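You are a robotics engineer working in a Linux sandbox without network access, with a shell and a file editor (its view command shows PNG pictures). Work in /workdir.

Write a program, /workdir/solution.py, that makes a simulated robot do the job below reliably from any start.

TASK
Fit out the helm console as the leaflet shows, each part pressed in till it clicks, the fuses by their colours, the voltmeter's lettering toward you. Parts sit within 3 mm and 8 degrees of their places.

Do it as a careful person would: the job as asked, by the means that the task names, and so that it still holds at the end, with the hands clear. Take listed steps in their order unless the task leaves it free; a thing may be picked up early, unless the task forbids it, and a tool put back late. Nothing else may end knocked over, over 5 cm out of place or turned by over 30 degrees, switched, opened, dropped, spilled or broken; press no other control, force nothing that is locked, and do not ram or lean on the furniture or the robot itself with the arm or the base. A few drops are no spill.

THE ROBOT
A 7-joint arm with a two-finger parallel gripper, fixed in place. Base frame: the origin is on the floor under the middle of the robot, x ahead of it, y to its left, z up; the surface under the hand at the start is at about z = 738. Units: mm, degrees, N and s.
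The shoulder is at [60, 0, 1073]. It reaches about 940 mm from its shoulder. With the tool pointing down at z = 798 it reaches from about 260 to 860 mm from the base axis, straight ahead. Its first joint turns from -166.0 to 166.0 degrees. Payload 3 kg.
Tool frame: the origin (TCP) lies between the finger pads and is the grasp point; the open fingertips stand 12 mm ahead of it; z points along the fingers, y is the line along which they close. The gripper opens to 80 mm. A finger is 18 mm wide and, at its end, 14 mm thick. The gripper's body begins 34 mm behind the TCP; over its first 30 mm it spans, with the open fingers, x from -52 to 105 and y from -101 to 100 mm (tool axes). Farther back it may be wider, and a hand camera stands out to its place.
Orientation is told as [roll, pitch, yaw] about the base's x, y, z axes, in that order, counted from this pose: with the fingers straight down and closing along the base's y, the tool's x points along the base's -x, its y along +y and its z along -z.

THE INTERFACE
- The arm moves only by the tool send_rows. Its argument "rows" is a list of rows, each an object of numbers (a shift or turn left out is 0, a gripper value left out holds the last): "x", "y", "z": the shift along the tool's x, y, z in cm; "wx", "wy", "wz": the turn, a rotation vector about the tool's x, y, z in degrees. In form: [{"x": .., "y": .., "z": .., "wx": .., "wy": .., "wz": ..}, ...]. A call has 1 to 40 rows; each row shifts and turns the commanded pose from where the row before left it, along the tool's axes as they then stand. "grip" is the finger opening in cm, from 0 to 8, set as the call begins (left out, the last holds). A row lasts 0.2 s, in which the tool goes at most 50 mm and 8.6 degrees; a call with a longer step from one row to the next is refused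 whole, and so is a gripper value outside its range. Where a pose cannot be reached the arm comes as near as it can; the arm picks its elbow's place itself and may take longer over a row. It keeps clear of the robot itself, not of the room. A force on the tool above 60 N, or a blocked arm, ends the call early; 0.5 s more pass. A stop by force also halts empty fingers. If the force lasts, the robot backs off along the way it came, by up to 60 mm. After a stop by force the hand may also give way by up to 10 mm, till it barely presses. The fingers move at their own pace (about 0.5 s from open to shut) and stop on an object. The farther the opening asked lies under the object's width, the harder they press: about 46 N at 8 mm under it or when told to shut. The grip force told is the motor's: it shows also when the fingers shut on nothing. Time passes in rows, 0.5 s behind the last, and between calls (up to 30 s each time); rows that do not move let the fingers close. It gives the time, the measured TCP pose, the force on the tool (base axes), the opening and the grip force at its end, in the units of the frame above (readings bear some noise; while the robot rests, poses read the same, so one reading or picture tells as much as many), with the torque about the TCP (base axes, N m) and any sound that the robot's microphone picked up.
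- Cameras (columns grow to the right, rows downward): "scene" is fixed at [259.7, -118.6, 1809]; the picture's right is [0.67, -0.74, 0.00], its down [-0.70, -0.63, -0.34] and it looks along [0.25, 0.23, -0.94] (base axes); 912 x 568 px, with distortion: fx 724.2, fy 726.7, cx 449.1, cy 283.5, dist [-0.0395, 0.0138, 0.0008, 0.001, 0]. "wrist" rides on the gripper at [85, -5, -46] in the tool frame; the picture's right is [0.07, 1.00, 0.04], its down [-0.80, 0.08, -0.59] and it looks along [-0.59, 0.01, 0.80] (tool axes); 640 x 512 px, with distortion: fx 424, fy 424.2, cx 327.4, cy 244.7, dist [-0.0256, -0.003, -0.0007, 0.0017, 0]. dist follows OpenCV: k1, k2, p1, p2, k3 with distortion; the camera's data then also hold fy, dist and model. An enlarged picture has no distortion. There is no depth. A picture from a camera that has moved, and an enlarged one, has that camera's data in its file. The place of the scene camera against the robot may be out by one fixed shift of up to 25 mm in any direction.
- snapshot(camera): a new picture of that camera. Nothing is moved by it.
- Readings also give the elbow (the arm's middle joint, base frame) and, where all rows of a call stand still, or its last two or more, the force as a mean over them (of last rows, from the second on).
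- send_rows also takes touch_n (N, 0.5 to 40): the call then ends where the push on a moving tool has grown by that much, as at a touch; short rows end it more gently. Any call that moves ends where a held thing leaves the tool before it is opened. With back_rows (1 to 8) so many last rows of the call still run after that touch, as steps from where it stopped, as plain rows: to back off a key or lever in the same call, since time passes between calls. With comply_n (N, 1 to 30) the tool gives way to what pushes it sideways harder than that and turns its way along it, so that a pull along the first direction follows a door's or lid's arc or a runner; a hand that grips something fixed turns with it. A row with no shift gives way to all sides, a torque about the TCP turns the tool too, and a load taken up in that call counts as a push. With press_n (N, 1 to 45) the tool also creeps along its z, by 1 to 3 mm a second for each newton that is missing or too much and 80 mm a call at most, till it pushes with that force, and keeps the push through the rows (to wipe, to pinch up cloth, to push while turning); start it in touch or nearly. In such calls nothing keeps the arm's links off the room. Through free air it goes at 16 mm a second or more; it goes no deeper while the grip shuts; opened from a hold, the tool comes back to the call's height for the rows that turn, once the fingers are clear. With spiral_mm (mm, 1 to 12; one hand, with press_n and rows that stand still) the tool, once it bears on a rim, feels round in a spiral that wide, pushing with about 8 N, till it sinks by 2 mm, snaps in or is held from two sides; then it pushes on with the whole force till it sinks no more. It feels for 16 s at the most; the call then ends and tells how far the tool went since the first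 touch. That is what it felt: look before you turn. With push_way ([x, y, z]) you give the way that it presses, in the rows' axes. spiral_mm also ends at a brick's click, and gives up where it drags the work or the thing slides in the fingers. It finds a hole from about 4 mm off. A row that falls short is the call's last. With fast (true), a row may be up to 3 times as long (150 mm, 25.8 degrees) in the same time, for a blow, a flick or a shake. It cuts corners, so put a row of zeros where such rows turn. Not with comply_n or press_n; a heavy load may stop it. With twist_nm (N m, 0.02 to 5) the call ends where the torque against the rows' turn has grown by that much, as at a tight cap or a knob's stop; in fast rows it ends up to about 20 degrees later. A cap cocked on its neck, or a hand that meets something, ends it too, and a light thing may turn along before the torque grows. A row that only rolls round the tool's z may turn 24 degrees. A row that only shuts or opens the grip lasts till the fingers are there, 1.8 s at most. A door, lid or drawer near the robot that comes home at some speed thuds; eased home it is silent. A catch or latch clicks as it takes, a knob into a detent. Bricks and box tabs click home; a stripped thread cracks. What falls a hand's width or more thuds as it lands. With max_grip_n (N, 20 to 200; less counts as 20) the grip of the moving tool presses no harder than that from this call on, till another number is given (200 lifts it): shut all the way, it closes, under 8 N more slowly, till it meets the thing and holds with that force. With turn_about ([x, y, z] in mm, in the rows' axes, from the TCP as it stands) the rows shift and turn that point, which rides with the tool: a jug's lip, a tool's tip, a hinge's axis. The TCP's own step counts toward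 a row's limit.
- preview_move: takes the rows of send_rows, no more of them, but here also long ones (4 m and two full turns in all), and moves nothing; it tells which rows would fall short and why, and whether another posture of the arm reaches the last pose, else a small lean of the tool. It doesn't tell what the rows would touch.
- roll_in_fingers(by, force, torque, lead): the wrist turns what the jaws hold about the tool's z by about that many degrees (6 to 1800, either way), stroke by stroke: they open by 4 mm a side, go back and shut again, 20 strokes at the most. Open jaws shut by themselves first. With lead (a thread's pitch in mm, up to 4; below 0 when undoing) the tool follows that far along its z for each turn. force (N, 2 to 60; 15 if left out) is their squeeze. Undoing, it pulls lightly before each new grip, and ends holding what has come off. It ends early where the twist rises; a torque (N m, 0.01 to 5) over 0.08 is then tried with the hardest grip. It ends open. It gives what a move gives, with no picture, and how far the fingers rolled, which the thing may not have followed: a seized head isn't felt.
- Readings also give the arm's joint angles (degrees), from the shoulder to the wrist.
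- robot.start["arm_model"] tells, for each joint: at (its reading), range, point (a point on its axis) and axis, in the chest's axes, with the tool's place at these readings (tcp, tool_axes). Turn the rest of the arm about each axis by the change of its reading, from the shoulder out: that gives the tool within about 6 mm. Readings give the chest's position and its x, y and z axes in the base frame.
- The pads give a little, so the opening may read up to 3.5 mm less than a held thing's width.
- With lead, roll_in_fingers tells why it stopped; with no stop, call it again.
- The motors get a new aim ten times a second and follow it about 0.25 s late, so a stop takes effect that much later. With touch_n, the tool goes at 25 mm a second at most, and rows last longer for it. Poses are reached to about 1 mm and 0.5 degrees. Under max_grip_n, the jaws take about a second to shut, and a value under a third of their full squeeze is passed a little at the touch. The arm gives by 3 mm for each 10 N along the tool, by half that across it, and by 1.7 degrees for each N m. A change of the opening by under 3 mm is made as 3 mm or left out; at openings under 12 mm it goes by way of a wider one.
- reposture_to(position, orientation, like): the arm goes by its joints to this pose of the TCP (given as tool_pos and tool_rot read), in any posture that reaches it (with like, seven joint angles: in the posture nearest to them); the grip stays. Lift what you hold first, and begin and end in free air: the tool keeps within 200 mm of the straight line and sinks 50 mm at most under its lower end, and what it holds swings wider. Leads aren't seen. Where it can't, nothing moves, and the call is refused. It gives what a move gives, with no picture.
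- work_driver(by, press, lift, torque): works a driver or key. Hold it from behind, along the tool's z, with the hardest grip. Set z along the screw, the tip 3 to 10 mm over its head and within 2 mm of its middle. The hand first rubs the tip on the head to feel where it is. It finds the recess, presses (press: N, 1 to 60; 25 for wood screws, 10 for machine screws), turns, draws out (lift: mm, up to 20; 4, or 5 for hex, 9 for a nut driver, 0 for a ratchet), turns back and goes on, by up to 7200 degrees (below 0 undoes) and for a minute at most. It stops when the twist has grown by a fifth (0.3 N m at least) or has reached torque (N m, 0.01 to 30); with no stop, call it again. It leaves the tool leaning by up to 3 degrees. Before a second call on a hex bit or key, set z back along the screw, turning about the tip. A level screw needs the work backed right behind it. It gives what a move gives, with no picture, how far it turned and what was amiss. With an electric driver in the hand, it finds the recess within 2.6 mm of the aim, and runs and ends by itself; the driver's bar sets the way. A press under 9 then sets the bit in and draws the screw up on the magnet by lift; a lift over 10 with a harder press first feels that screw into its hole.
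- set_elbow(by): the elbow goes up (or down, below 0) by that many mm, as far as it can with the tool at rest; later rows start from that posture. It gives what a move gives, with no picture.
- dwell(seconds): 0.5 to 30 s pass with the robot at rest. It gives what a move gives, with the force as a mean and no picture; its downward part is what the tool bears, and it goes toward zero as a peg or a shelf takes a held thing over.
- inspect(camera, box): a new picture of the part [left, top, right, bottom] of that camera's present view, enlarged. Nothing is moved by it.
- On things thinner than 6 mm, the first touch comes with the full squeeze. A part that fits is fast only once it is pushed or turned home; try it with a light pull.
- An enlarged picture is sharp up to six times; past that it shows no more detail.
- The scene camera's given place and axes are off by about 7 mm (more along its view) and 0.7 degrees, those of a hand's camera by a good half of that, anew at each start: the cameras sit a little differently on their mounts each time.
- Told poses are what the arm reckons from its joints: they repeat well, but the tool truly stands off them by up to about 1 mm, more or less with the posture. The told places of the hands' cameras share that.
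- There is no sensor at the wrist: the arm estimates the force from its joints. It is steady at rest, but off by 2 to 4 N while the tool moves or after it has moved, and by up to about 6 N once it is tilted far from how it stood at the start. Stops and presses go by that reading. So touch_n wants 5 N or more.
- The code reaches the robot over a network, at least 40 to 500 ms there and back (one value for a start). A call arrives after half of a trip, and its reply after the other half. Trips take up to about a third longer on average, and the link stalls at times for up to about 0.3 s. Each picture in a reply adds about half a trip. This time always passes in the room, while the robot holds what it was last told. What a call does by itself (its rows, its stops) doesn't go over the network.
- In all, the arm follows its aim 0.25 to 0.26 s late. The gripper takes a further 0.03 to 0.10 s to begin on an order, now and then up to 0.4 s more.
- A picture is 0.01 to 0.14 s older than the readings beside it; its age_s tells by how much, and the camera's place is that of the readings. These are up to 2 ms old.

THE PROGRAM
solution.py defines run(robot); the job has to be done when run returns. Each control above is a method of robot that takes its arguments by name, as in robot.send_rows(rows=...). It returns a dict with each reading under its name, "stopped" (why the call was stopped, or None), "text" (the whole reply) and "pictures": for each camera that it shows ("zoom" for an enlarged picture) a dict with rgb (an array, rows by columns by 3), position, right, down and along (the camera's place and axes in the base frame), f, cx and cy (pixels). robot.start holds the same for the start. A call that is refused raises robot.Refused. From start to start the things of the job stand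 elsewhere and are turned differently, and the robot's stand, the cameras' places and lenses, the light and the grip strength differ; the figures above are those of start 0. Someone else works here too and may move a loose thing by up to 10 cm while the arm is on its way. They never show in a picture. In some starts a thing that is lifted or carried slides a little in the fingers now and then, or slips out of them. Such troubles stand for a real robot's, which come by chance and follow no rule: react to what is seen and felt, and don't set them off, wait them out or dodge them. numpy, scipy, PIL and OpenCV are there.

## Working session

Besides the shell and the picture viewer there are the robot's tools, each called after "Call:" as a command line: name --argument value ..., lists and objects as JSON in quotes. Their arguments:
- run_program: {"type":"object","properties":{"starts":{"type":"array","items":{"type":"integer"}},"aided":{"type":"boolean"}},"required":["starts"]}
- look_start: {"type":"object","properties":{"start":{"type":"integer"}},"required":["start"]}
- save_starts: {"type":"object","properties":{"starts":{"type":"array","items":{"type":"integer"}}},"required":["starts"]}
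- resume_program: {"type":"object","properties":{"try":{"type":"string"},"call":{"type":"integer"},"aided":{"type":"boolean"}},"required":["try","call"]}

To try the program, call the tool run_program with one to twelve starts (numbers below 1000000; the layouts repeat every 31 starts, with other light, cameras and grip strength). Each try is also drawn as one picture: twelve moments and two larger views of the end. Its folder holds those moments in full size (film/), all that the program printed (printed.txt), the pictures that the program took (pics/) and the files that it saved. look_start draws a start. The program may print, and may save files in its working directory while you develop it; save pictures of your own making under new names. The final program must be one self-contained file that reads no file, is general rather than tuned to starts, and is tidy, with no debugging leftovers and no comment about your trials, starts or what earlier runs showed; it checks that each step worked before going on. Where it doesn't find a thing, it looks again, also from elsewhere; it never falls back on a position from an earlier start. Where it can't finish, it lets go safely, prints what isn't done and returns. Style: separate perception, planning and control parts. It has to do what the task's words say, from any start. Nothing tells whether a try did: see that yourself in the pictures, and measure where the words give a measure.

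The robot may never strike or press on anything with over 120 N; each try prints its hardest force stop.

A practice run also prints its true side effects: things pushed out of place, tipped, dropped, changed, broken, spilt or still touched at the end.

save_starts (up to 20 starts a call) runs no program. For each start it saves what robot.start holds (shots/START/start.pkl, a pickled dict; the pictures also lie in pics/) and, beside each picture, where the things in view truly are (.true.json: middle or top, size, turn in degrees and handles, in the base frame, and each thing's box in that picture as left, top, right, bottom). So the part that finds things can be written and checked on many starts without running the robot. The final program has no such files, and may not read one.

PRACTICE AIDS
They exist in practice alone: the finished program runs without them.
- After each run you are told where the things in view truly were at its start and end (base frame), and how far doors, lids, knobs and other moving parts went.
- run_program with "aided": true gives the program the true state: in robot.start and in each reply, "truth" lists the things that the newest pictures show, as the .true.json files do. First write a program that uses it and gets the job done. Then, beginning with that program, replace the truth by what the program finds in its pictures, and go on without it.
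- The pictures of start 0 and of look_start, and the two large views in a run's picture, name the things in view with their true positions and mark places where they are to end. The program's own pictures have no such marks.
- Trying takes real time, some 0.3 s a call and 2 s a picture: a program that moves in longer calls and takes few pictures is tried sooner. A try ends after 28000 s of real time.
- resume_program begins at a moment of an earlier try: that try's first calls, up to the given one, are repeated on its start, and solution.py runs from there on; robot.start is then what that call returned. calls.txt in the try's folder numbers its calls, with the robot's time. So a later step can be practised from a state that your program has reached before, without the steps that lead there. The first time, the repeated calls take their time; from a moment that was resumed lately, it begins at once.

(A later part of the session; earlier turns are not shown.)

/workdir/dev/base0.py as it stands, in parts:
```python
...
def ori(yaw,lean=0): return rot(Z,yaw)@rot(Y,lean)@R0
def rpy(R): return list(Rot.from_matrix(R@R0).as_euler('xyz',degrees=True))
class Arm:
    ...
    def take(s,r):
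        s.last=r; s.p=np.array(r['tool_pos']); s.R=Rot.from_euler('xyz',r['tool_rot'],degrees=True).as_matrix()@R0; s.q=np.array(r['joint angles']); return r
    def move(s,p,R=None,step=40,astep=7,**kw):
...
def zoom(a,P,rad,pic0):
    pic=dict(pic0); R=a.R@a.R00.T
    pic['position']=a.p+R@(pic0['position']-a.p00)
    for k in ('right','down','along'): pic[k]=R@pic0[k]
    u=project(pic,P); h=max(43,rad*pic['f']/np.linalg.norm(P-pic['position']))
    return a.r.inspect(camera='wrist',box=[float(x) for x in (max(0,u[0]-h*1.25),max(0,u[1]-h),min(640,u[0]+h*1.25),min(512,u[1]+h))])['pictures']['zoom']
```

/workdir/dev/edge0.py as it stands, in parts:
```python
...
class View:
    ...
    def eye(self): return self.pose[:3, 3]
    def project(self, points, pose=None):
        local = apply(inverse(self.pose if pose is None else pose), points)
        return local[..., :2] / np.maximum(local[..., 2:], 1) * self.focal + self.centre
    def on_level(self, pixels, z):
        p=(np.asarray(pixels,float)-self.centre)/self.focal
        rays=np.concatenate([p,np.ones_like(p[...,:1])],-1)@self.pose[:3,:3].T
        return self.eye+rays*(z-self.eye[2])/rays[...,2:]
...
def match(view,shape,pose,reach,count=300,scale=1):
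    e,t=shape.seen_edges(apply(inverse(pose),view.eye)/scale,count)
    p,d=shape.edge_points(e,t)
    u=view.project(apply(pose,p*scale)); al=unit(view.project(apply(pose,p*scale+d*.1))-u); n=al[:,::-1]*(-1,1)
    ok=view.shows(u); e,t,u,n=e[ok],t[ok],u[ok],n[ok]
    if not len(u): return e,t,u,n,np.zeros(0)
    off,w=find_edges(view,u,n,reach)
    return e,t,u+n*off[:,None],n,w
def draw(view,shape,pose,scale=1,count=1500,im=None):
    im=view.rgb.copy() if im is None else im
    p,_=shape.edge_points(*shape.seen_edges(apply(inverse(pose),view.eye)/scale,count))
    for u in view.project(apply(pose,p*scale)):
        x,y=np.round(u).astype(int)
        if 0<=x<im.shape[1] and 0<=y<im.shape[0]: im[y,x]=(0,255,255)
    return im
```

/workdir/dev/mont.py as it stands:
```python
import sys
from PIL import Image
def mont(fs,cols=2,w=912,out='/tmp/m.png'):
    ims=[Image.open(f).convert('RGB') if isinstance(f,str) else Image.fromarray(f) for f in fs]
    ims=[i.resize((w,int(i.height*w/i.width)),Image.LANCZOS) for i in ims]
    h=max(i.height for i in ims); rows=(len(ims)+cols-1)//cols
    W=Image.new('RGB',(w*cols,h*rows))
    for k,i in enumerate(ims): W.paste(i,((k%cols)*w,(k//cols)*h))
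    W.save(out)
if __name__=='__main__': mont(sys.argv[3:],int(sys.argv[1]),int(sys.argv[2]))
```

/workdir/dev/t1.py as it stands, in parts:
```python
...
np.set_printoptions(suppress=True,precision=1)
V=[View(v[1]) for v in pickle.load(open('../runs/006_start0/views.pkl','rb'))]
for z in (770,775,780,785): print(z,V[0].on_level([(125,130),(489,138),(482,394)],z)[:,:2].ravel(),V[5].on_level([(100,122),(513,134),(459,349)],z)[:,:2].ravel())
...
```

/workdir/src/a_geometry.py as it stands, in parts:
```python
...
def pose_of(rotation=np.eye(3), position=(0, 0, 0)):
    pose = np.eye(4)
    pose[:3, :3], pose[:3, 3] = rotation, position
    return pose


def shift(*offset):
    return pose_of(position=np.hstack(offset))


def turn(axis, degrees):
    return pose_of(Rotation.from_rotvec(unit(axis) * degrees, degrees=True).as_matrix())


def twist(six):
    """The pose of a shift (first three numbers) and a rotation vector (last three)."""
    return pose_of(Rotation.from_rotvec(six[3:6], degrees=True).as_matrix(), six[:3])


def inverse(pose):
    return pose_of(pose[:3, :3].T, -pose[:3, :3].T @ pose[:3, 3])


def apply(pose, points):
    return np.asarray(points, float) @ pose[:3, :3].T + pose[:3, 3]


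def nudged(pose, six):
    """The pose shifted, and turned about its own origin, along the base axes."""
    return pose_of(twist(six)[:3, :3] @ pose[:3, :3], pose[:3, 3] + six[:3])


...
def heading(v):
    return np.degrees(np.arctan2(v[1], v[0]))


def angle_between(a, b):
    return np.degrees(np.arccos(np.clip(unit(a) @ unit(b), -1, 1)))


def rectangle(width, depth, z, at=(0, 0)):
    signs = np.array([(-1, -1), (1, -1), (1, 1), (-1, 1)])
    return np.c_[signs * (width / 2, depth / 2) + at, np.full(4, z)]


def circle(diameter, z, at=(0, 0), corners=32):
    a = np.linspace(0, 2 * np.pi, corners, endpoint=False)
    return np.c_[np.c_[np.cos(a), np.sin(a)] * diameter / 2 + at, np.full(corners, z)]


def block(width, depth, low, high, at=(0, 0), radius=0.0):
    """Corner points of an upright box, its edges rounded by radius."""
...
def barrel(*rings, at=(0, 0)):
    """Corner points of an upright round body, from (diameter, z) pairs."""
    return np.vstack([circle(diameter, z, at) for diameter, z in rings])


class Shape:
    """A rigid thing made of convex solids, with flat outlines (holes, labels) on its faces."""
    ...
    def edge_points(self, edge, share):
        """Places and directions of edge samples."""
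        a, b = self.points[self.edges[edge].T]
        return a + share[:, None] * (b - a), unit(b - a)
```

```bash
cd /workdir/dev; cat > dims.py <<'E'
from edge0 import *
from scipy.optimize import least_squares
from mont import mont
np.set_printoptions(suppress=True,precision=2,linewidth=170)
def fitdims(build,par,obs,poses,reaches=(14,8,5,3,2,2),fixed=(),mount=np.zeros(6),msig=(4,.4),vsig=(.4,.04),count=500,psig=3,verbose=True,fs=.3):
    """obs: (view, group, pose index, scale)"""
    names=[k for k in par if k not in fixed]; G=max(o[1] for o in obs)+1; n=len(names); NP=len(poses)
    x0=np.r_[[par[k] for k in names],mount,np.zeros(6*NP+6*G)]; x=x0.copy()
    sig=np.r_[np.full(n,psig),np.repeat(msig,3),np.full(6*NP,30),np.tile(np.repeat(vsig,3),G)]
    def un(x):
        p=dict(par); p.update(zip(names,x[:n])); r=x[n:].reshape(-1,6)
        return p,twist(r[0]),[nudged(poses[i],r[1+i]) for i in range(NP)],[twist(v) for v in r[1+NP:]]
    for reach in reaches:
        p,M,P,D=un(x); sh=Shape(*build(**p)); ms=[]
        for v,g,i,s in obs:
            v.pose=v.told@M@D[g]; ms.append(match(v,sh,P[i],reach,count,s))
        def res(x):
            p,M,P,D=un(x); a,b=build(**p); sh.points=np.vstack(list(a)+list(b)); r=[]
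            for (v,g,i,s),(e,t,u,nn,w) in zip(obs,ms):
                r.append(np.sum((v.project(apply(P[i],sh.edge_points(e,t)[0]*s),v.told@M@D[g])-u)*nn,1))
            return np.concatenate(r)
        W=np.concatenate([m[4] for m in ms]); r=res(x); J=np.column_stack([(res(x+d*1e-3)-r)/1e-3 for d in np.eye(len(x))]); dx=np.zeros(len(x))
        for it in range(12):
            e=r+J@dx; w=W/(1+(e/max(fs,reach*(.5 if it<2 else .15)))**2)
            dx=np.linalg.solve((J.T*w)@J+np.diag(1/sig**2),-(J.T*w)@r-(x-x0)/sig**2)
        x=x+dx
    p,M,P,D=un(x)
    for v,g,i,s in obs: v.pose=v.told@M@D[g]
    if verbose: print('med',np.median(abs(e[W>0])).round(3),'inl',np.mean((abs(e)<1)&(W>0)).round(2),{k:round(float(v),2) for k,v in p.items()})
    return p,x[n:].reshape(-1,6),P
def console(W,D,H,vx,vy,vw,vd,rx,rp,ry,rw,rd,ox,oy,od,mx,my,mw,md,mh,kw,kd,bx,by,bw,bd,bh,fw,fd,fh,fp,sw,sd,cy,cw,cd,lx,lp,ly,lw,lh,lsw,lsd,lsp,px,pp,py,pd,ph,nd,nh,td,th):
    S=[block(W,D,-H,0),block(mw,md,0,mh,(mx,my)),block(bw,bd,0,bh,(bx,by)),block(fw,fd,bh,fh,(bx,by))]
    O=[rectangle(vw,vd,0,(vx,vy)),circle(od,0,(ox,oy)),rectangle(kw,kd,mh,(mx,my))]+[rectangle(rw,rd,0,(rx+rp*k,ry)) for k in range(4)]
    for k in range(-2,3): O+=[rectangle(sw,sd,fh,(bx+fp*k,by)),rectangle(cw,cd,fh+.1,(bx+fp*k,cy))]
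    for k in (0,1):
        S+=[block(lw,lw,0,lh,(lx+lp*k,ly)),barrel((pd,0),(pd,ph),at=(px+pp*k,py)),barrel((nd,ph),(nd,nh),at=(px+pp*k,py)),barrel((td,nh),(td,th-1),(td-2,th),at=(px+pp*k,py))]
        O+=[rectangle(lsw,lsd,lh,(lx+lp*k,ly+j*lsp)) for j in (-1,1)]
    return S,O
if __name__=='__main__':
    V=[View(v[1]) for v in pickle.load(open('../runs/006_start0/views.pkl','rb'))]
    par=dict(W=271.5,D=192,H=42,vx=-90.6,vy=3.5,vw=46.4,vd=27.3,rx=-103.8,rp=45.5,ry=-55.8,rw=21.7,rd=37.6,ox=96.3,oy=-56,od=30,mx=-13.8,my=-1.4,mw=39.5,md=35.1,mh=12,kw=12,kd=18.7,bx=-50.9,by=61.5,bw=136,bd=36,bh=3,fw=128,fd=28.6,fh=12,fp=23.6,sw=4.4,sd=17.3,cy=50.3,cw=16,cd=3.8,lx=55.5,lp=51,ly=61.7,lw=31,lh=12,lsw=21,lsd=4.2,lsp=8,px=55.3,pp=51.5,py=3.2,pd=24,ph=8,nd=11,nh=13,td=6,th=24)
    c=V[0].on_level([(125,130),(489,138),(482,394)],778); T=shift((c[0]+c[2])/2)@turn(Z,heading(c[0]-c[1]))
    p,r,P=fitdims(console,par,[(V[i],i//5,0,.94) for i in range(0,25,5)],[T],reaches=(10,8,5,3),fixed=list(par),vsig=(2,.2)); print(r)
    p,r,P=fitdims(console,par,[(V[i],i//5,0,.94) for i in range(25) if i%5],P,mount=r[0],count=2000,reaches=(8,6,5,4,3,2,2)); print(r); print(P[0])
    pickle.dump((p,r,P),open('console0.pkl','wb'))
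    sh=Shape(*console(**p))
    mont([draw(V[i],sh,P[0],.94,5000) for i in (7,11,17,22)],2,800)
E
time python3 dims.py
```

```text
med 0.676 inl 0.66 {'W': 271.5, 'D': 192.0, 'H': 42.0, 'vx': -90.6, 'vy': 3.5, 'vw': 46.4, 'vd': 27.3, 'rx': -103.8, 'rp': 45.5, 'ry': -55.8, 'rw': 21.7, 'rd': 37.6, 'ox': 96.3, 'oy': -56.0, 'od': 30.0, 'mx': -13.8, 'my': -1.4, 'mw': 39.5, 'md': 35.1, 'mh': 12.0, 'kw': 12.0, 'kd': 18.7, 'bx': -50.9, 'by': 61.5, 'bw': 136.0, 'bd': 36.0, 'bh': 3.0, 'fw': 128.0, 'fd': 28.6, 'fh': 12.0, 'fp': 23.6, 'sw': 4.4, 'sd': 17.3, 'cy': 50.3, 'cw': 16.0, 'cd': 3.8, 'lx': 55.5, 'lp': 51.0, 'ly': 61.7, 'lw': 31.0, 'lh': 12.0, 'lsw': 21.0, 'lsd': 4.2, 'lsp': 8.0, 'px': 55.3, 'pp': 51.5, 'py': 3.2, 'pd': 24.0, 'ph': 8.0, 'nd': 11.0, 'nh': 13.0, 'td': 6.0, 'th': 24.0}
[[-1.4   0.55  2.23 -0.45  0.37 -0.08]
 [ 2.53  0.61 -0.97 -0.01 -0.52 -0.  ]
 [-0.45  0.04  0.27 -0.01  0.11  0.05]
 [ 0.14  0.48 -0.58 -0.02 -0.02 -0.07]
 [-0.18  0.69  0.43  0.05  0.06 -0.04]
 [ 0.08 -0.18  0.54 -0.03 -0.06 -0.07]
 [ 0.05 -0.91 -0.1  -0.1  -0.01  0.1 ]]
med 0.144 inl 0.81 {'W': 272.59, 'D': 193.6, 'H': 39.44, 'vx': -91.17, 'vy': 2.8, 'vw': 46.16, 'vd': 26.36, 'rx': -103.96, 'rp': 45.61, 'ry': -56.67, 'rw': 21.58, 'rd': 37.1, 'ox': 96.02, 'oy': -56.36, 'od': 29.6, 'mx': -13.81, 'my': -1.95, 'mw': 39.53, 'md': 35.55, 'mh': 12.68, 'kw': 10.82, 'kd': 18.53, 'bx': -51.34, 'by': 61.29, 'bw': 136.24, 'bd': 37.38, 'bh': 2.35, 'fw': 126.61, 'fd': 27.69, 'fh': 11.67, 'fp': 23.61, 'sw': 2.21, 'sd': 16.79, 'cy': 49.55, 'cw': 15.99, 'cd': 4.23, 'lx': 55.29, 'lp': 51.3, 'ly': 61.22, 'lw': 31.62, 'lh': 11.86, 'lsw': 20.3, 'lsd': 3.89, 'lsp': 7.9, 'px': 55.24, 'pp': 51.33, 'py': 2.94, 'pd': 25.47, 'ph': 5.9, 'nd': 10.47, 'nh': 9.1, 'td': 5.76, 'th': 20.47}
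[[-1.71  1.98  2.63 -0.19  0.39 -0.09]
 [ 0.9  -0.27 -1.33  0.04  0.5  -0.01]
 [ 0.07 -0.06  0.06 -0.01  0.   -0.02]
 [ 0.11 -0.07  0.02 -0.01 -0.   -0.01]
 [-0.03  0.05  0.12 -0.    0.01  0.01]
 [-0.08  0.14 -0.01  0.01 -0.   -0.  ]
 [-0.07 -0.05 -0.18  0.02 -0.01  0.01]]
[[  0.06   1.    -0.   538.89]
 [ -1.     0.06  -0.   126.19]
 [ -0.     0.     1.   775.7 ]
 [  0.     0.     0.     1.  ]]
real	0m7.181s
user	0m8.811s
sys	0m0.464s
```

View /tmp/m.png

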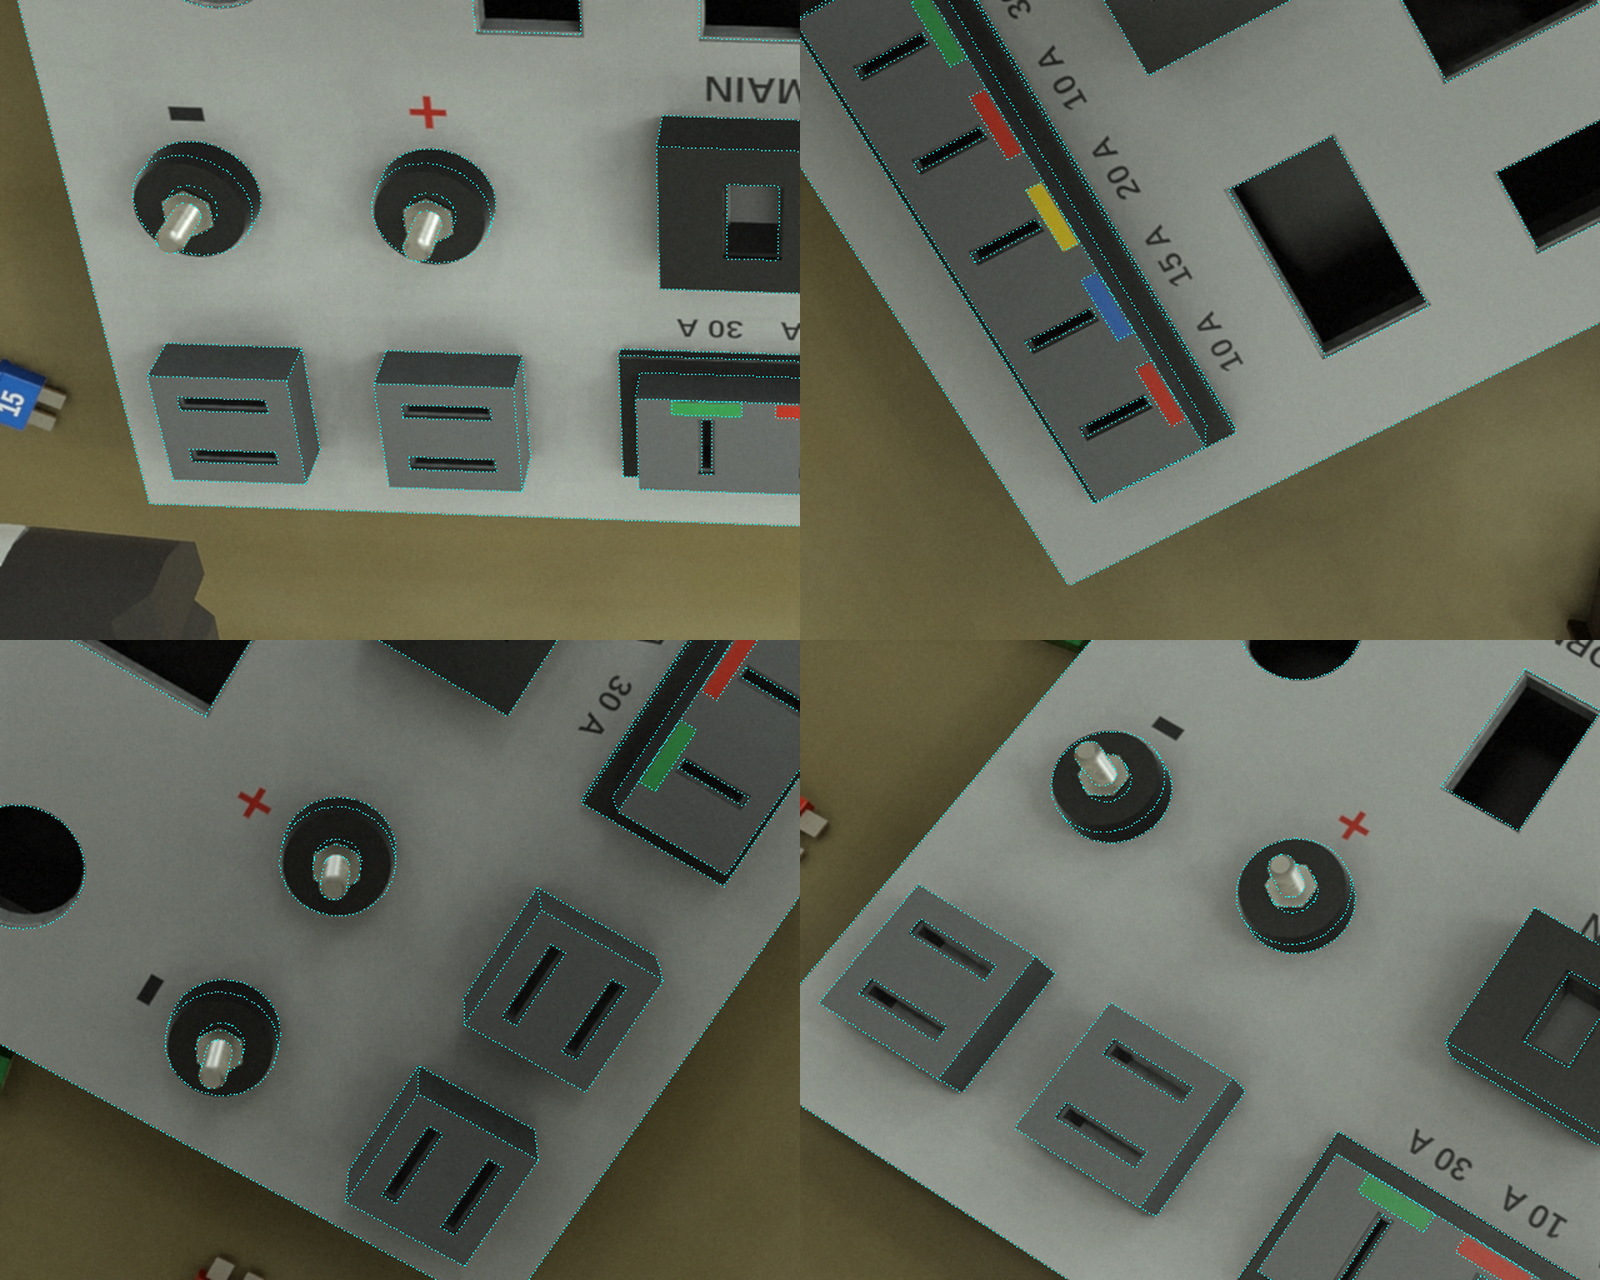

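```bash
cd /workdir/dev; cat > dims2.py <<'E'
from dims import *
def chamfered(w,d,lo,hi,c,ch,at=(0,0)): return np.vstack([block(w,d,lo+ch,hi,at),rectangle(w-2*c,d-2*c,lo,at)])
def rocker(w,d,h,c,ch,bw,bd,bh,br,pw,pd,ph,pr,lw,ld,lh):
    return [chamfered(w,d,-h,0,c,ch),block(bw,bd,0,bh,radius=br),block(pw,pd,bh,ph,radius=pr),block(lw,ld,ph,lh)],[]
def fuse(t,w,h,ht,hw,hh,r,bt,bw,bl,bp):
    return [block(t,w,0,h,radius=r),block(ht,hw,h,hh,radius=r)]+[block(bt,bw,-bl,0,(0,k*bp)) for k in (-1,1)],[]
def relay(w,h,r,bt,bw,bl,bx,by):
    return [block(w,w,0,h,radius=r)]+[block(bw,bt,-bl,0,(j*bx,k*by)) for k in (-1,1) for j in (-1,1)],[]
def volt(w,d,h,c,ch,bw,bd,bh,r,sw,sd,sy):
    return [chamfered(w,d,-h,0,c,ch),block(bw,bd,0,bh,radius=r)],[rectangle(sw,sd,bh+.1,(0,sy))]
def boot(d,h,d1,h1,d2,h2,d3,h3): return [barrel((d,0),(d,h),(d1,h1),(d2,h2),(d3,h3))],[]
def outlet(d,h,c,ch,fd,fh,td,th,hd): return [barrel((d-2*c,-h),(d,ch-h),(d,0)),barrel((fd,0),(fd,fh)),barrel((td,fh),(td,th))],[circle(hd,th)]
def grip(w,d,h,c,ch,dd,dh,bw,bd,bh,r): return [chamfered(w,d,-h,0,c,ch),barrel((dd,0),(dd,dh)),block(bw,bd,dh,bh,radius=r)],[]
def cover(w,d,h,lw,ld): return [block(w,d,0,h)],[rectangle(lw,ld,h+.1)]
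def place(build,par,c,R,s):
    sh=Shape(*build(**par)); return shift(c)@R@shift(-sh.middle*s)
if __name__=='__main__':
    V=[View(v[1]) for v in pickle.load(open('../runs/006_start0/views.pkl','rb'))]
    _,r,_=pickle.load(open('console0.pkl','rb')); s=.9284; ims=[]
    lie=lambda yaw,t: turn(Z,yaw)@turn(Y,t)
    jobs=[(rocker,dict(w=20.4,d=36,h=26,c=1.2,ch=2.5,bw=25.5,bd=46.5,bh=2.5,br=.8,pw=20,pd=40,ph=13.5,pr=2.5,lw=11,ld=4,lh=14),[((411,105,749),lie(39+180,84),(25,26)),((510,354,749),lie(53,84),(45,46))]),
     (fuse,dict(t=4.4,w=19,h=10.5,ht=5.4,hw=19.4,hh=12.5,r=.4,bt=.8,bw=5.2,bl=6.6,bp=4.8),[((508,-41,740),lie(13,87),(28,29))]),
     (relay,dict(w=28.4,h=25,r=1.5,bt=.8,bw=6.3,bl=11,bx=6,by=8),[((394,424,751),lie(52,90),(39,40,41)),((470,553,751),lie(205,90),(42,43,44))]),
     (volt,dict(w=45,d=25.5,h=20,c=1.2,ch=2.5,bw=50.6,bd=31.3,bh=9,r=1,sw=39,sd=17,sy=3.5),[((383,330,751),turn(Z,85),(36,37,38))]),
     (boot,dict(d=21.3,h=14,d1=20.5,h1=17,d2=18,h2=19,d3=13,h3=20),[((351,109,747),turn(Z,0),(34,35))]),
     (outlet,dict(d=29,h=26,c=1.2,ch=2.5,fd=37.5,fh=3,td=32,th=14.5,hd=21),[((644,395,756),turn(Z,0),(47,48))]),
     (grip,dict(w=10,d=17,h=12,c=1,ch=2,dd=32,dh=5,bw=10,bd=30,bh=20,r=2),[((706,418,753),turn(Z,139),(49,50,51))]),
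     (cover,dict(w=135,d=35,h=28,lw=80,ld=10),[((398,-63,751),turn(Z,-160),(31,32,33))])]
    for b,par,L in jobs:
        obs=[];P=[]
        for i,(c,R,vs) in enumerate(L):
            P.append(place(b,par,c,R,s)); obs+=[(V[v],len(obs)+j,i,s) for j,v in enumerate(vs)]
        _,_,P=fitdims(b,par,obs,P,reaches=(30,20,14,8),fixed=list(par),mount=r[0],msig=(.01,.001),vsig=(.1,.01),verbose=False)
        print(b.__name__); p,rr,P=fitdims(b,par,obs,P,reaches=(12,10,8,6,4,3,2,2),mount=r[0],msig=(.01,.001),vsig=(.1,.01),psig=.5)
        sh=Shape(*b(**p)); print('   size',(sh.high-sh.low)*s,[(apply(T,sh.middle*s),apply(T,sh.points*s)[:,2].min().round(2),angle_between(T[:3,2],Z).round(1)) for T in P])
        ims+=[draw(v,sh,P[i],s) for v,g,i,_ in obs[:2]]
    mont(ims,4,480)
E
time python3 dims2.py
```

```text
rocker
med 0.112 inl 0.79 {'w': 20.03, 'd': 35.96, 'h': 25.27, 'c': 1.53, 'ch': 2.31, 'bw': 23.99, 'bd': 45.71, 'bh': 2.13, 'br': 1.46, 'pw': 20.23, 'pd': 39.89, 'ph': 13.62, 'pr': 2.65, 'lw': 11.25, 'ld': 4.12, 'lh': 14.18}
   size [22.27 42.44 36.62] [(array([411.33, 105.36, 749.32]), np.float64(738.49), np.float64(84.4)), (array([509.68, 353.91, 749.46]), np.float64(738.48), np.float64(83.9))]
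fuse
med 0.092 inl 0.89 {'t': 4.27, 'w': 18.51, 'h': 10.62, 'ht': 6.33, 'hw': 19.73, 'hh': 11.98, 'r': 0.46, 'bt': 0.89, 'bw': 5.29, 'bl': 6.51, 'bp': 4.66}
   size [ 5.88 18.31 17.17] [(array([507.73, -40.4 , 739.98]), np.float64(737.36), np.float64(87.6))]
relay
med 0.207 inl 0.83 {'w': 27.55, 'h': 24.58, 'r': 0.39, 'bt': 0.91, 'bw': 6.22, 'bl': 10.62, 'bx': 5.98, 'by': 7.97}
   size [25.57 25.57 32.68] [(array([394.25, 423.61, 750.75]), np.float64(737.75), np.float64(90.7)), (array([469.55, 552.97, 750.95]), np.float64(738.12), np.float64(90.1))]
volt
med 0.094 inl 0.98 {'w': 45.03, 'd': 26.05, 'h': 19.31, 'c': 1.85, 'ch': 2.43, 'bw': 49.61, 'bd': 30.73, 'bh': 11.19, 'r': 1.53, 'sw': 39.93, 'sd': 17.06, 'sy': 3.45}
   size [46.06 28.53 28.41] [(array([383.09, 329.99, 750.72]), np.float64(736.48), np.float64(0.1))]
boot
med 0.257 inl 0.92 {'d': 20.86, 'h': 12.98, 'd1': 19.4, 'h1': 17.09, 'd2': 18.18, 'h2': 18.3, 'd3': 13.0, 'h3': 20.0}
   size [19.37 19.37 18.57] [(array([351.37, 108.95, 746.87]), np.float64(737.21), np.float64(2.2))]
outlet
med 0.391 inl 0.69 {'d': 28.15, 'h': 26.2, 'c': 0.85, 'ch': 2.52, 'fd': 36.68, 'fh': 0.13, 'td': 31.64, 'th': 13.58, 'hd': 20.61}
   size [34.06 34.06 36.94] [(array([643.83, 394.61, 756.83]), np.float64(738.23), np.float64(0.6))]
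grip
med 0.211 inl 0.92 {'w': 10.21, 'd': 16.35, 'h': 11.2, 'c': 1.6, 'ch': 1.98, 'dd': 31.84, 'dh': 5.03, 'bw': 9.99, 'bd': 31.6, 'bh': 20.9, 'r': 1.86}
   size [29.56 29.56 29.8 ] [(array([706.63, 418.6 , 752.64]), np.float64(737.73), np.float64(0.1))]
cover
med 0.256 inl 0.72 {'w': 133.91, 'd': 34.32, 'h': 27.71, 'lw': 79.56, 'ld': 10.13}
   size [124.32  31.86  25.81] [(array([398.49, -63.04, 751.33]), np.float64(738.22), np.float64(0.5))]
real	0m9.516s
user	0m13.924s
sys	0m0.504s
```

View /tmp/m.png

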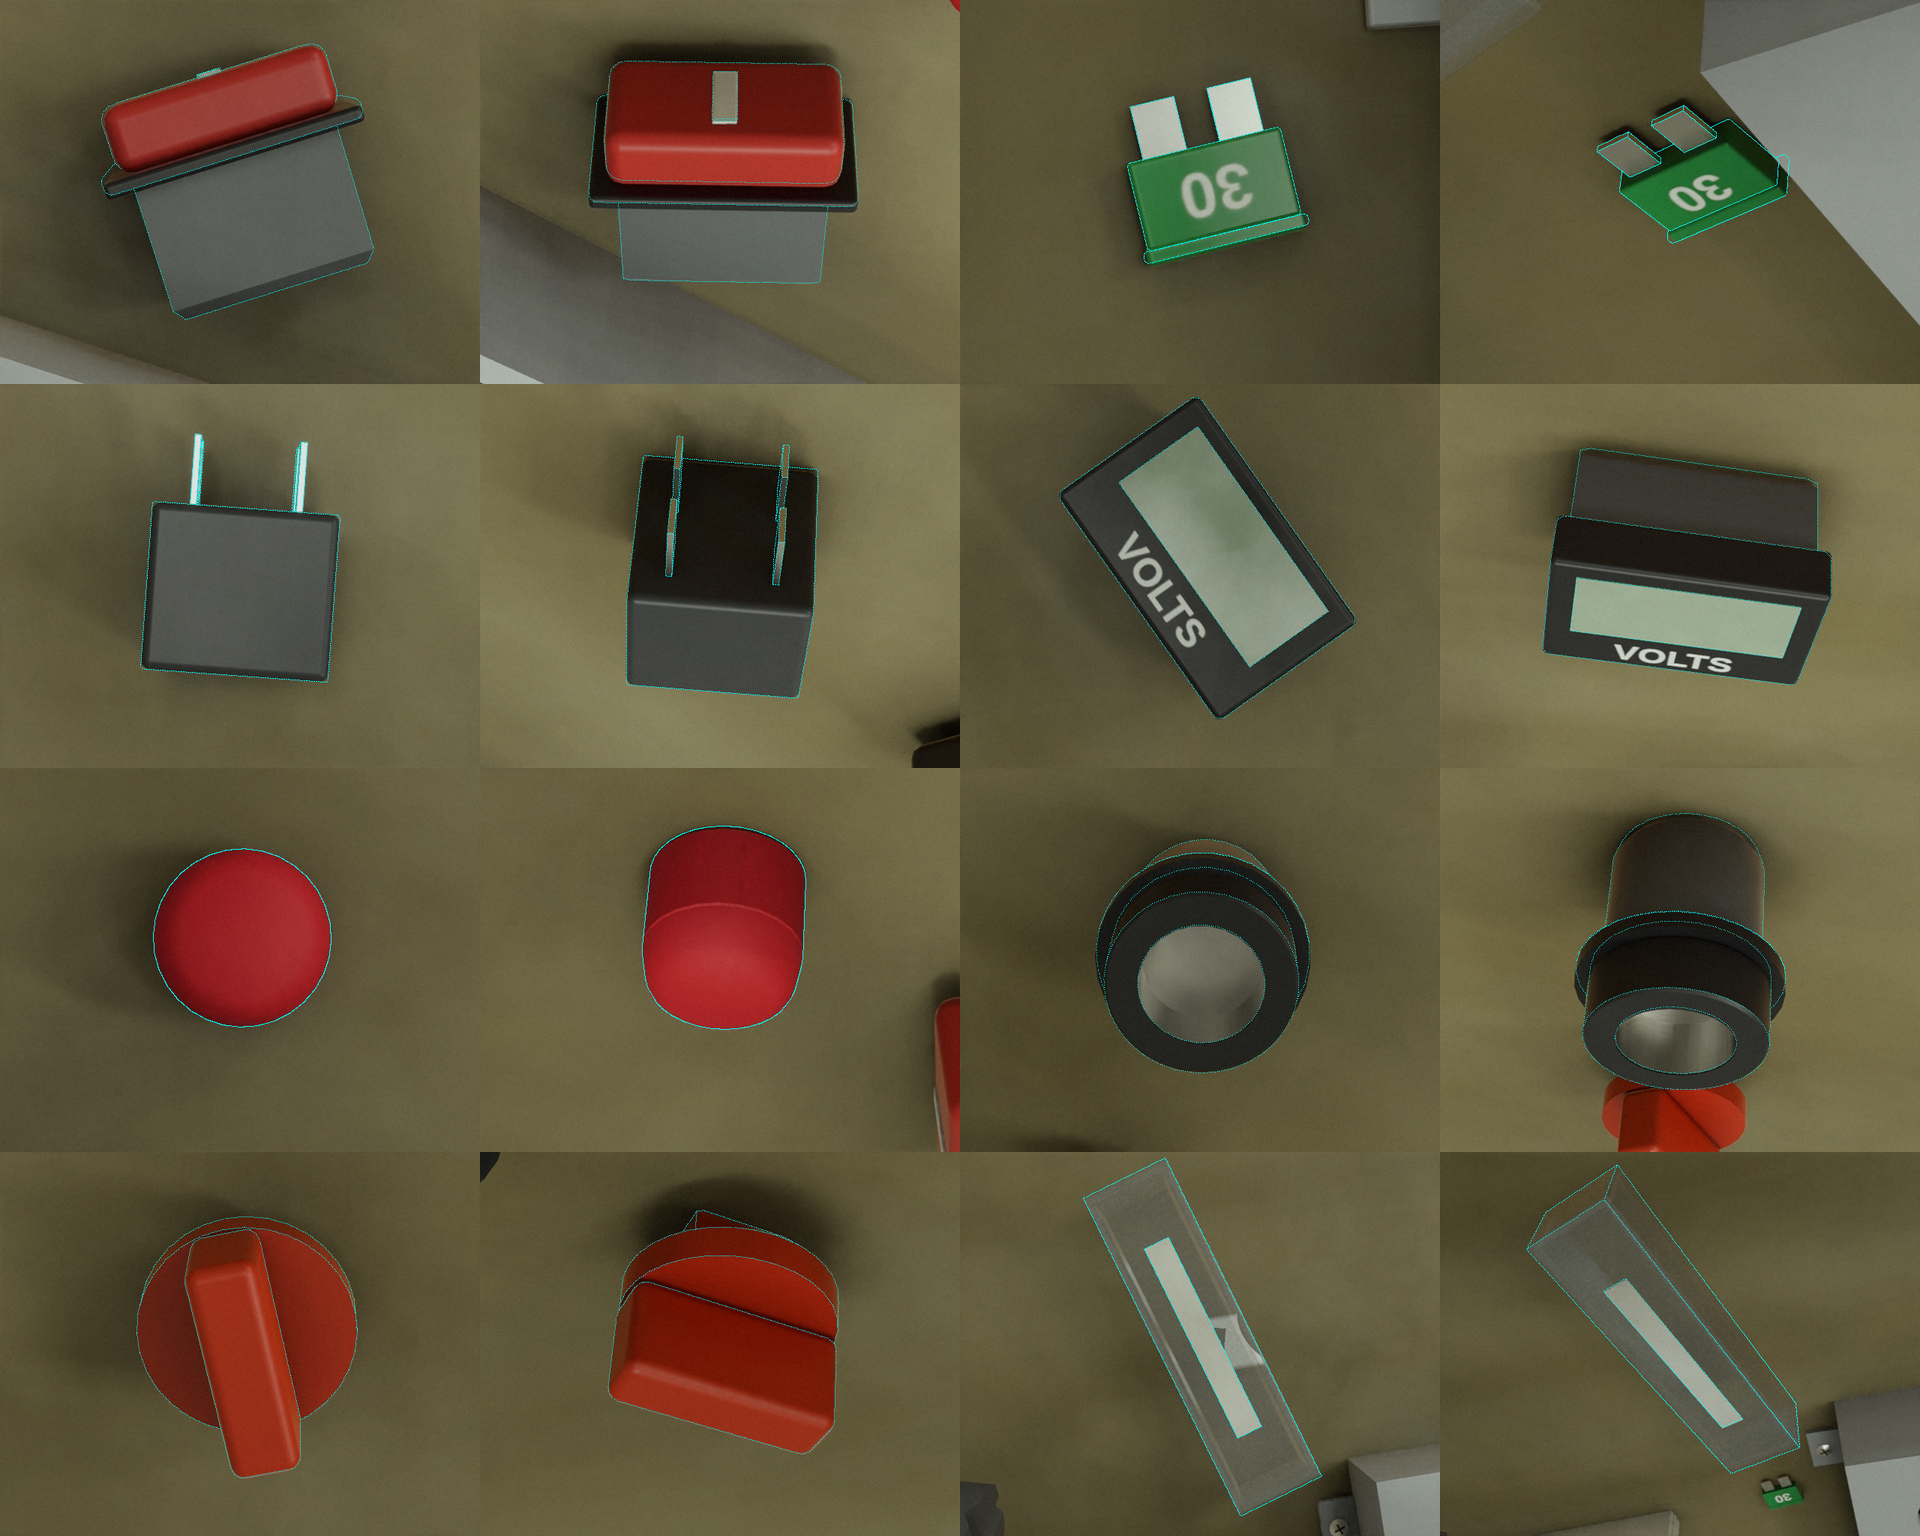

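```bash
cd /workdir/dev; cat > t2.py <<'E'
from dims import *
import json,glob
from PIL import Image
R0=np.diag([-1.,1,-1])
L=[]
for f in glob.glob('../shots/*/start.pkl'):
    s=pickle.load(open(f,'rb')); T=pose_of(Rotation.from_euler('xyz',s['tool_rot'],degrees=True).as_matrix()@R0,s['tool_pos']); v=View(s['pictures']['wrist']); M=inverse(T)@v.told
    L.append(np.r_[M[:3,3],M[:3,2],M[:3,0],v.focal[0],v.size,v.rgb.mean(),s['finger_gap']])
L=np.array(L); print(L.min(0),L.mean(0),L.max(0),sep='\n')
P=[([430,-150.2,1149.6],[-89.7,0,.1]),([429.8,-151.1,1149.6],[91.4,-89.9,178.5]),([430,-149.7,1149.7],[-90.5,89.9,-.6])]
g=10
hand=Shape([np.vstack([rectangle(42,200,-34),rectangle(63,204,-75),rectangle(63,204,-100)]),block(28,28,-72,-44,(-38,0)),block(28,28,-72,-44,(91,-5))]+[np.vstack([rectangle(18,14,12,(0,k*(g+7))),rectangle(21,26,-34,(0,k*(g+13)))]) for k in(-1,1)])
ims=[]
for f,(p,r) in zip(sorted(glob.glob('../runs/005_start0/pics/*zoom.png')),P):
    d=json.load(open(f[:-3]+'json')); d['rgb']=np.array(Image.open(f).convert('RGB')); v=View(d)
    T=pose_of(Rotation.from_euler('xyz',r,degrees=True).as_matrix()@R0,p)
    ims.append(draw(v,hand,T,count=6000)[60:540,200:680])
mont(ims,3,640)
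E
python3 t2.py
```

```text
[ 83.4   -5.31 -52.84  -0.63  -0.06   0.77  -0.11   0.99  -0.1  340.3  640.   512.    86.93  79.9 ]
[ 89.59   0.81 -49.71  -0.56   0.     0.83   0.     1.    -0.   391.59 640.   512.   117.45  80.  ]
[ 95.7    6.04 -46.7   -0.49   0.07   0.87   0.1    1.     0.08 452.7  640.   512.   211.89  80.2 ]
```

View /tmp/m.png

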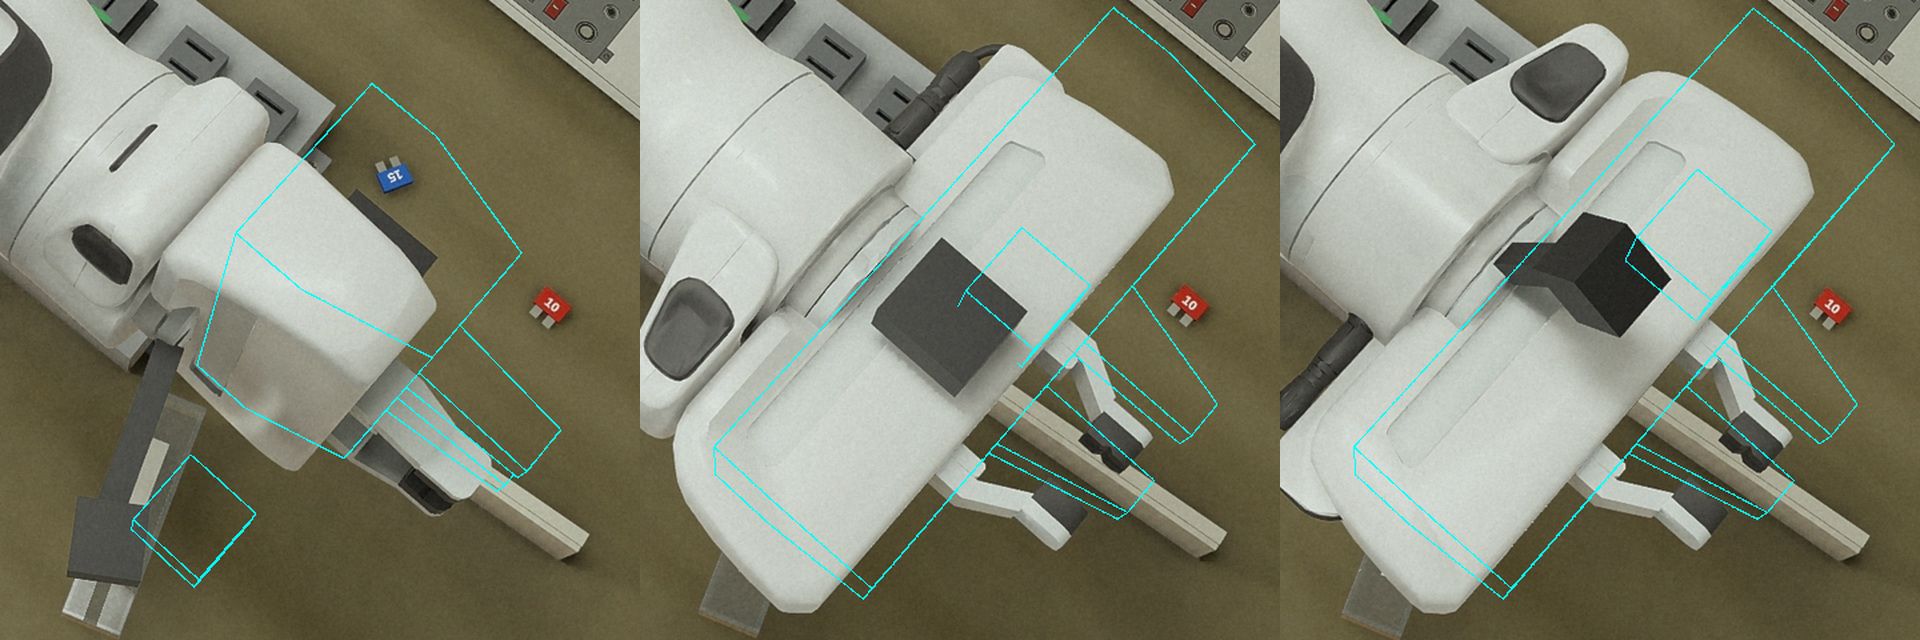

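```bash
cd /workdir/dev; cat >> t2.py <<'E'
def hand(w0,w1,z1,cw,cx,cx2,cz0,cz1,kx,kz,kw,kl,ka,ky,fw0,fw1):
    cam=apply(shift(kx,ky,kz)@turn(Y,-ka),block(kw,kw,-kl,0))
    return [np.vstack([rectangle(w0,184,-34),rectangle(w0+4,200,-44),rectangle(w1,204,z1),rectangle(w1-10,196,-100)]),block(cx-cx2,cw,cz0,cz1,(-(cx+cx2)/2,0)),cam]+[np.vstack([rectangle(fw0,14,12,(0,k*(g+7))),rectangle(fw1,14,-6,(0,k*(g+7)))]) for k in(-1,1)],[]
V=[];T=[]
for f,(p,r) in zip(sorted(glob.glob('../runs/005_start0/pics/*zoom.png')),P):
    d=json.load(open(f[:-3]+'json')); d['rgb']=np.array(Image.open(f).convert('RGB')); V.append(View(d))
    T.append(pose_of(Rotation.from_euler('xyz',r,degrees=True).as_matrix()@R0,p))
M=shift(82*.75/V[1].focal[0]*650,-30*.75/V[1].focal[0]*650,0)
for v,t in zip(V,T): v.told=inverse(t)@v.told@M
par=dict(w0=42,w1=63,z1=-80,cw=32,cx=52,cx2=30,cz0=-80,cz1=-48,kx=88,kz=-52,kw=24,kl=24,ka=34,ky=0,fw0=18,fw1=18)
obs=[(v,i,0,1) for i,v in enumerate(V)]
p,r,PP=fitdims(hand,par,obs,[np.eye(4)],fixed=list(par),msig=(20,1),reaches=(20,14,8,5),verbose=False)
p,r,PP=fitdims(hand,par,obs,PP,mount=r[0],msig=(20,1),reaches=(12,10,8,5,3),count=1500,psig=1); print(r,PP)
mont([draw(v,Shape(*hand(**p)),PP[0],count=3000)[60:540,200:680] for v in V],3,640)
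E
python3 t2.py | tail -12
```

```text
[ 83.4   -5.31 -52.84  -0.63  -0.06   0.77  -0.11   0.99  -0.1  340.3  640.   512.    86.93  79.9 ]
[ 89.59   0.81 -49.71  -0.56   0.     0.83   0.     1.    -0.   391.59 640.   512.   117.45  80.  ]
[ 95.7    6.04 -46.7   -0.49   0.07   0.87   0.1    1.     0.08 452.7  640.   512.   211.89  80.2 ]
med 0.457 inl 0.53 {'w0': 38.77, 'w1': 60.28, 'z1': -80.3, 'cw': 36.53, 'cx': 51.58, 'cx2': 31.18, 'cz0': -81.12, 'cz1': -44.91, 'kx': 86.78, 'kz': -56.08, 'kw': 24.94, 'kl': 24.19, 'ka': 33.48, 'ky': -1.81, 'fw0': 18.56, 'fw1': 19.24}
[[-4.11 -4.   -4.5  -0.62  0.46  0.02]
 [-0.59  1.04  5.95  0.32 -0.87 -0.92]
 [ 0.16  0.02 -0.08  0.02 -0.01  0.04]
 [-0.16 -0.12  0.12 -0.01  0.01 -0.01]
 [ 0.    0.09 -0.03 -0.01 -0.   -0.04]] [array([[ 1.  , -0.03, -0.  , -2.79],
       [ 0.03,  1.  , -0.  ,  1.22],
       [ 0.  ,  0.  ,  1.  ,  9.15],
       [ 0.  ,  0.  ,  0.  ,  1.  ]])]
```

View /tmp/m.png

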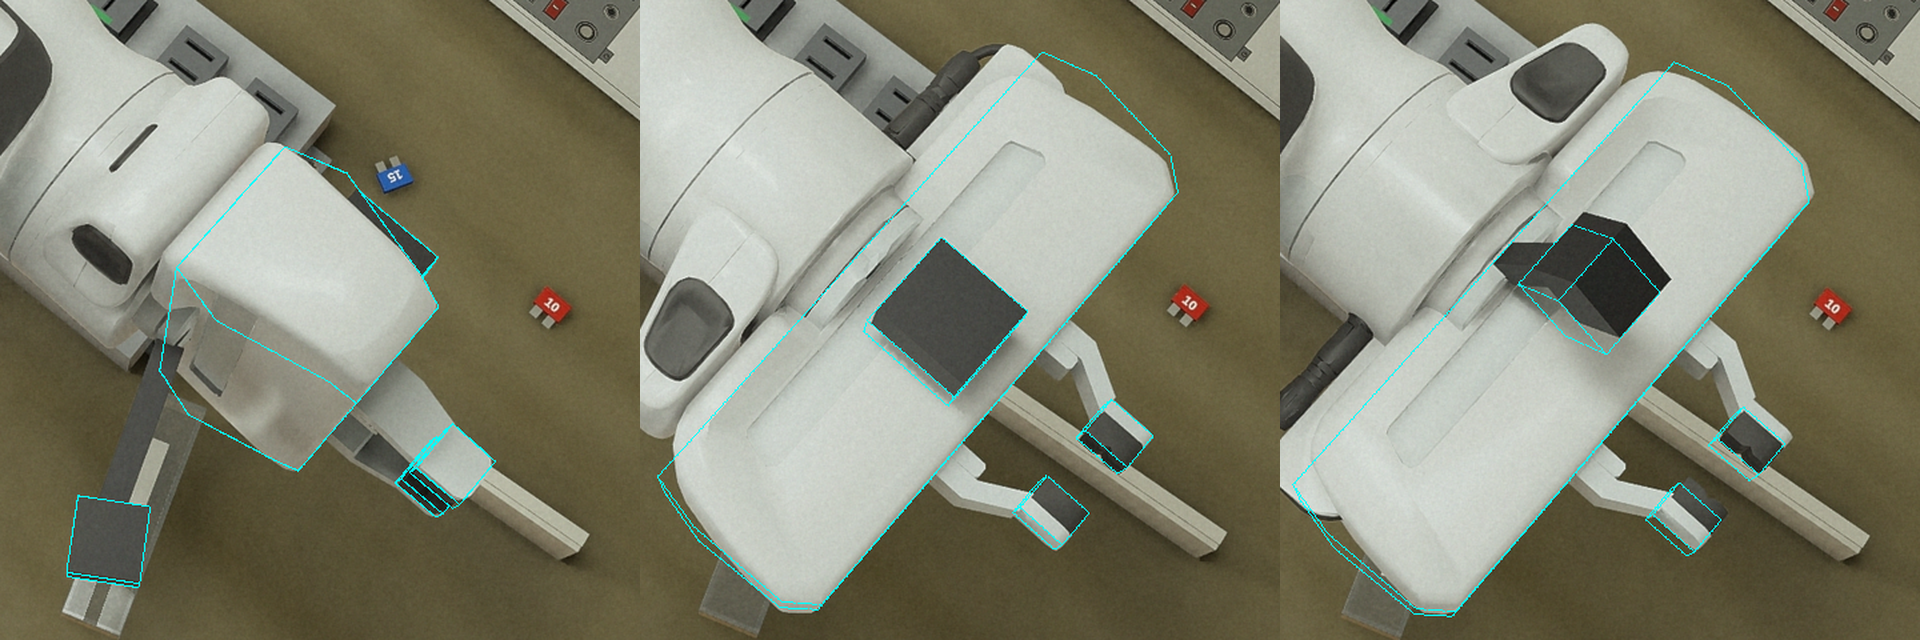

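```bash
cd /workdir/dev; cat > e3.py <<'E'
def run(robot):
    a=Arm(robot); t0=time.time()
    np.set_printoptions(suppress=True,precision=2,linewidth=200)
    def rp(p,R,like):
        t=a.last['time_s']
        try:
            r=a.take(robot.reposture_to(position=list(map(float,p)),orientation=list(map(float,rpy(R))),like=like)); print('rp',a.p-p,r['tool_rot'],a.q,round(r['time_s']-t,1),r['stopped'],round(time.time()-t0,1)); return r
        except robot.Refused as e: print('refused',e)
    a.move([450,250,1000],R0,grip=2)
    r=rp(np.array([480,470,900]),ori(48),[49.9,32.3,-1.7,106.8,2,30.7,-1]); print(r['text'][-200:])
    rp(np.array([480,470,900]),ori(48),[32.7,33.9,25.6,106.,-20.1,32.9,13.1])
    rp(np.array([480,470,900]),ori(-60),[49.9,32.3,-1.7,106.8,2,30.7,100])
    rp(np.array([480,470,900]),ori(170),[49.9,32.3,-1.7,106.8,2,30.7,-120])
    rp(np.array([480,470,800]),ori(138),[49.9,32.3,-1.7,106.8,2,30.7,-90])
    for lean in (45,50,53,56,60,-35,-41):
        P=np.array([480,470,790.]); R=ori(168 if lean>0 else 138,lean)
        a.move(P+[0,0,30],R); a.move(P,R); E=[a.p-P]
        for k in range(3): a.move(P,R); E.append(a.p-P)
        a.take(robot.dwell(seconds=1)); E.append(a.p-P)
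        r=a.move([480,470,750],R,step=3,touch_n=6)
        print(lean,*E,'|',a.p,r['tool_rot'],r['force'],bool(r['stopped']))
        a.move(a.p+[0,0,50])
    print(a.last['text'][-100:])
E
cat base0.py e3.py > ../solution.py
```

```text
(no output)
```

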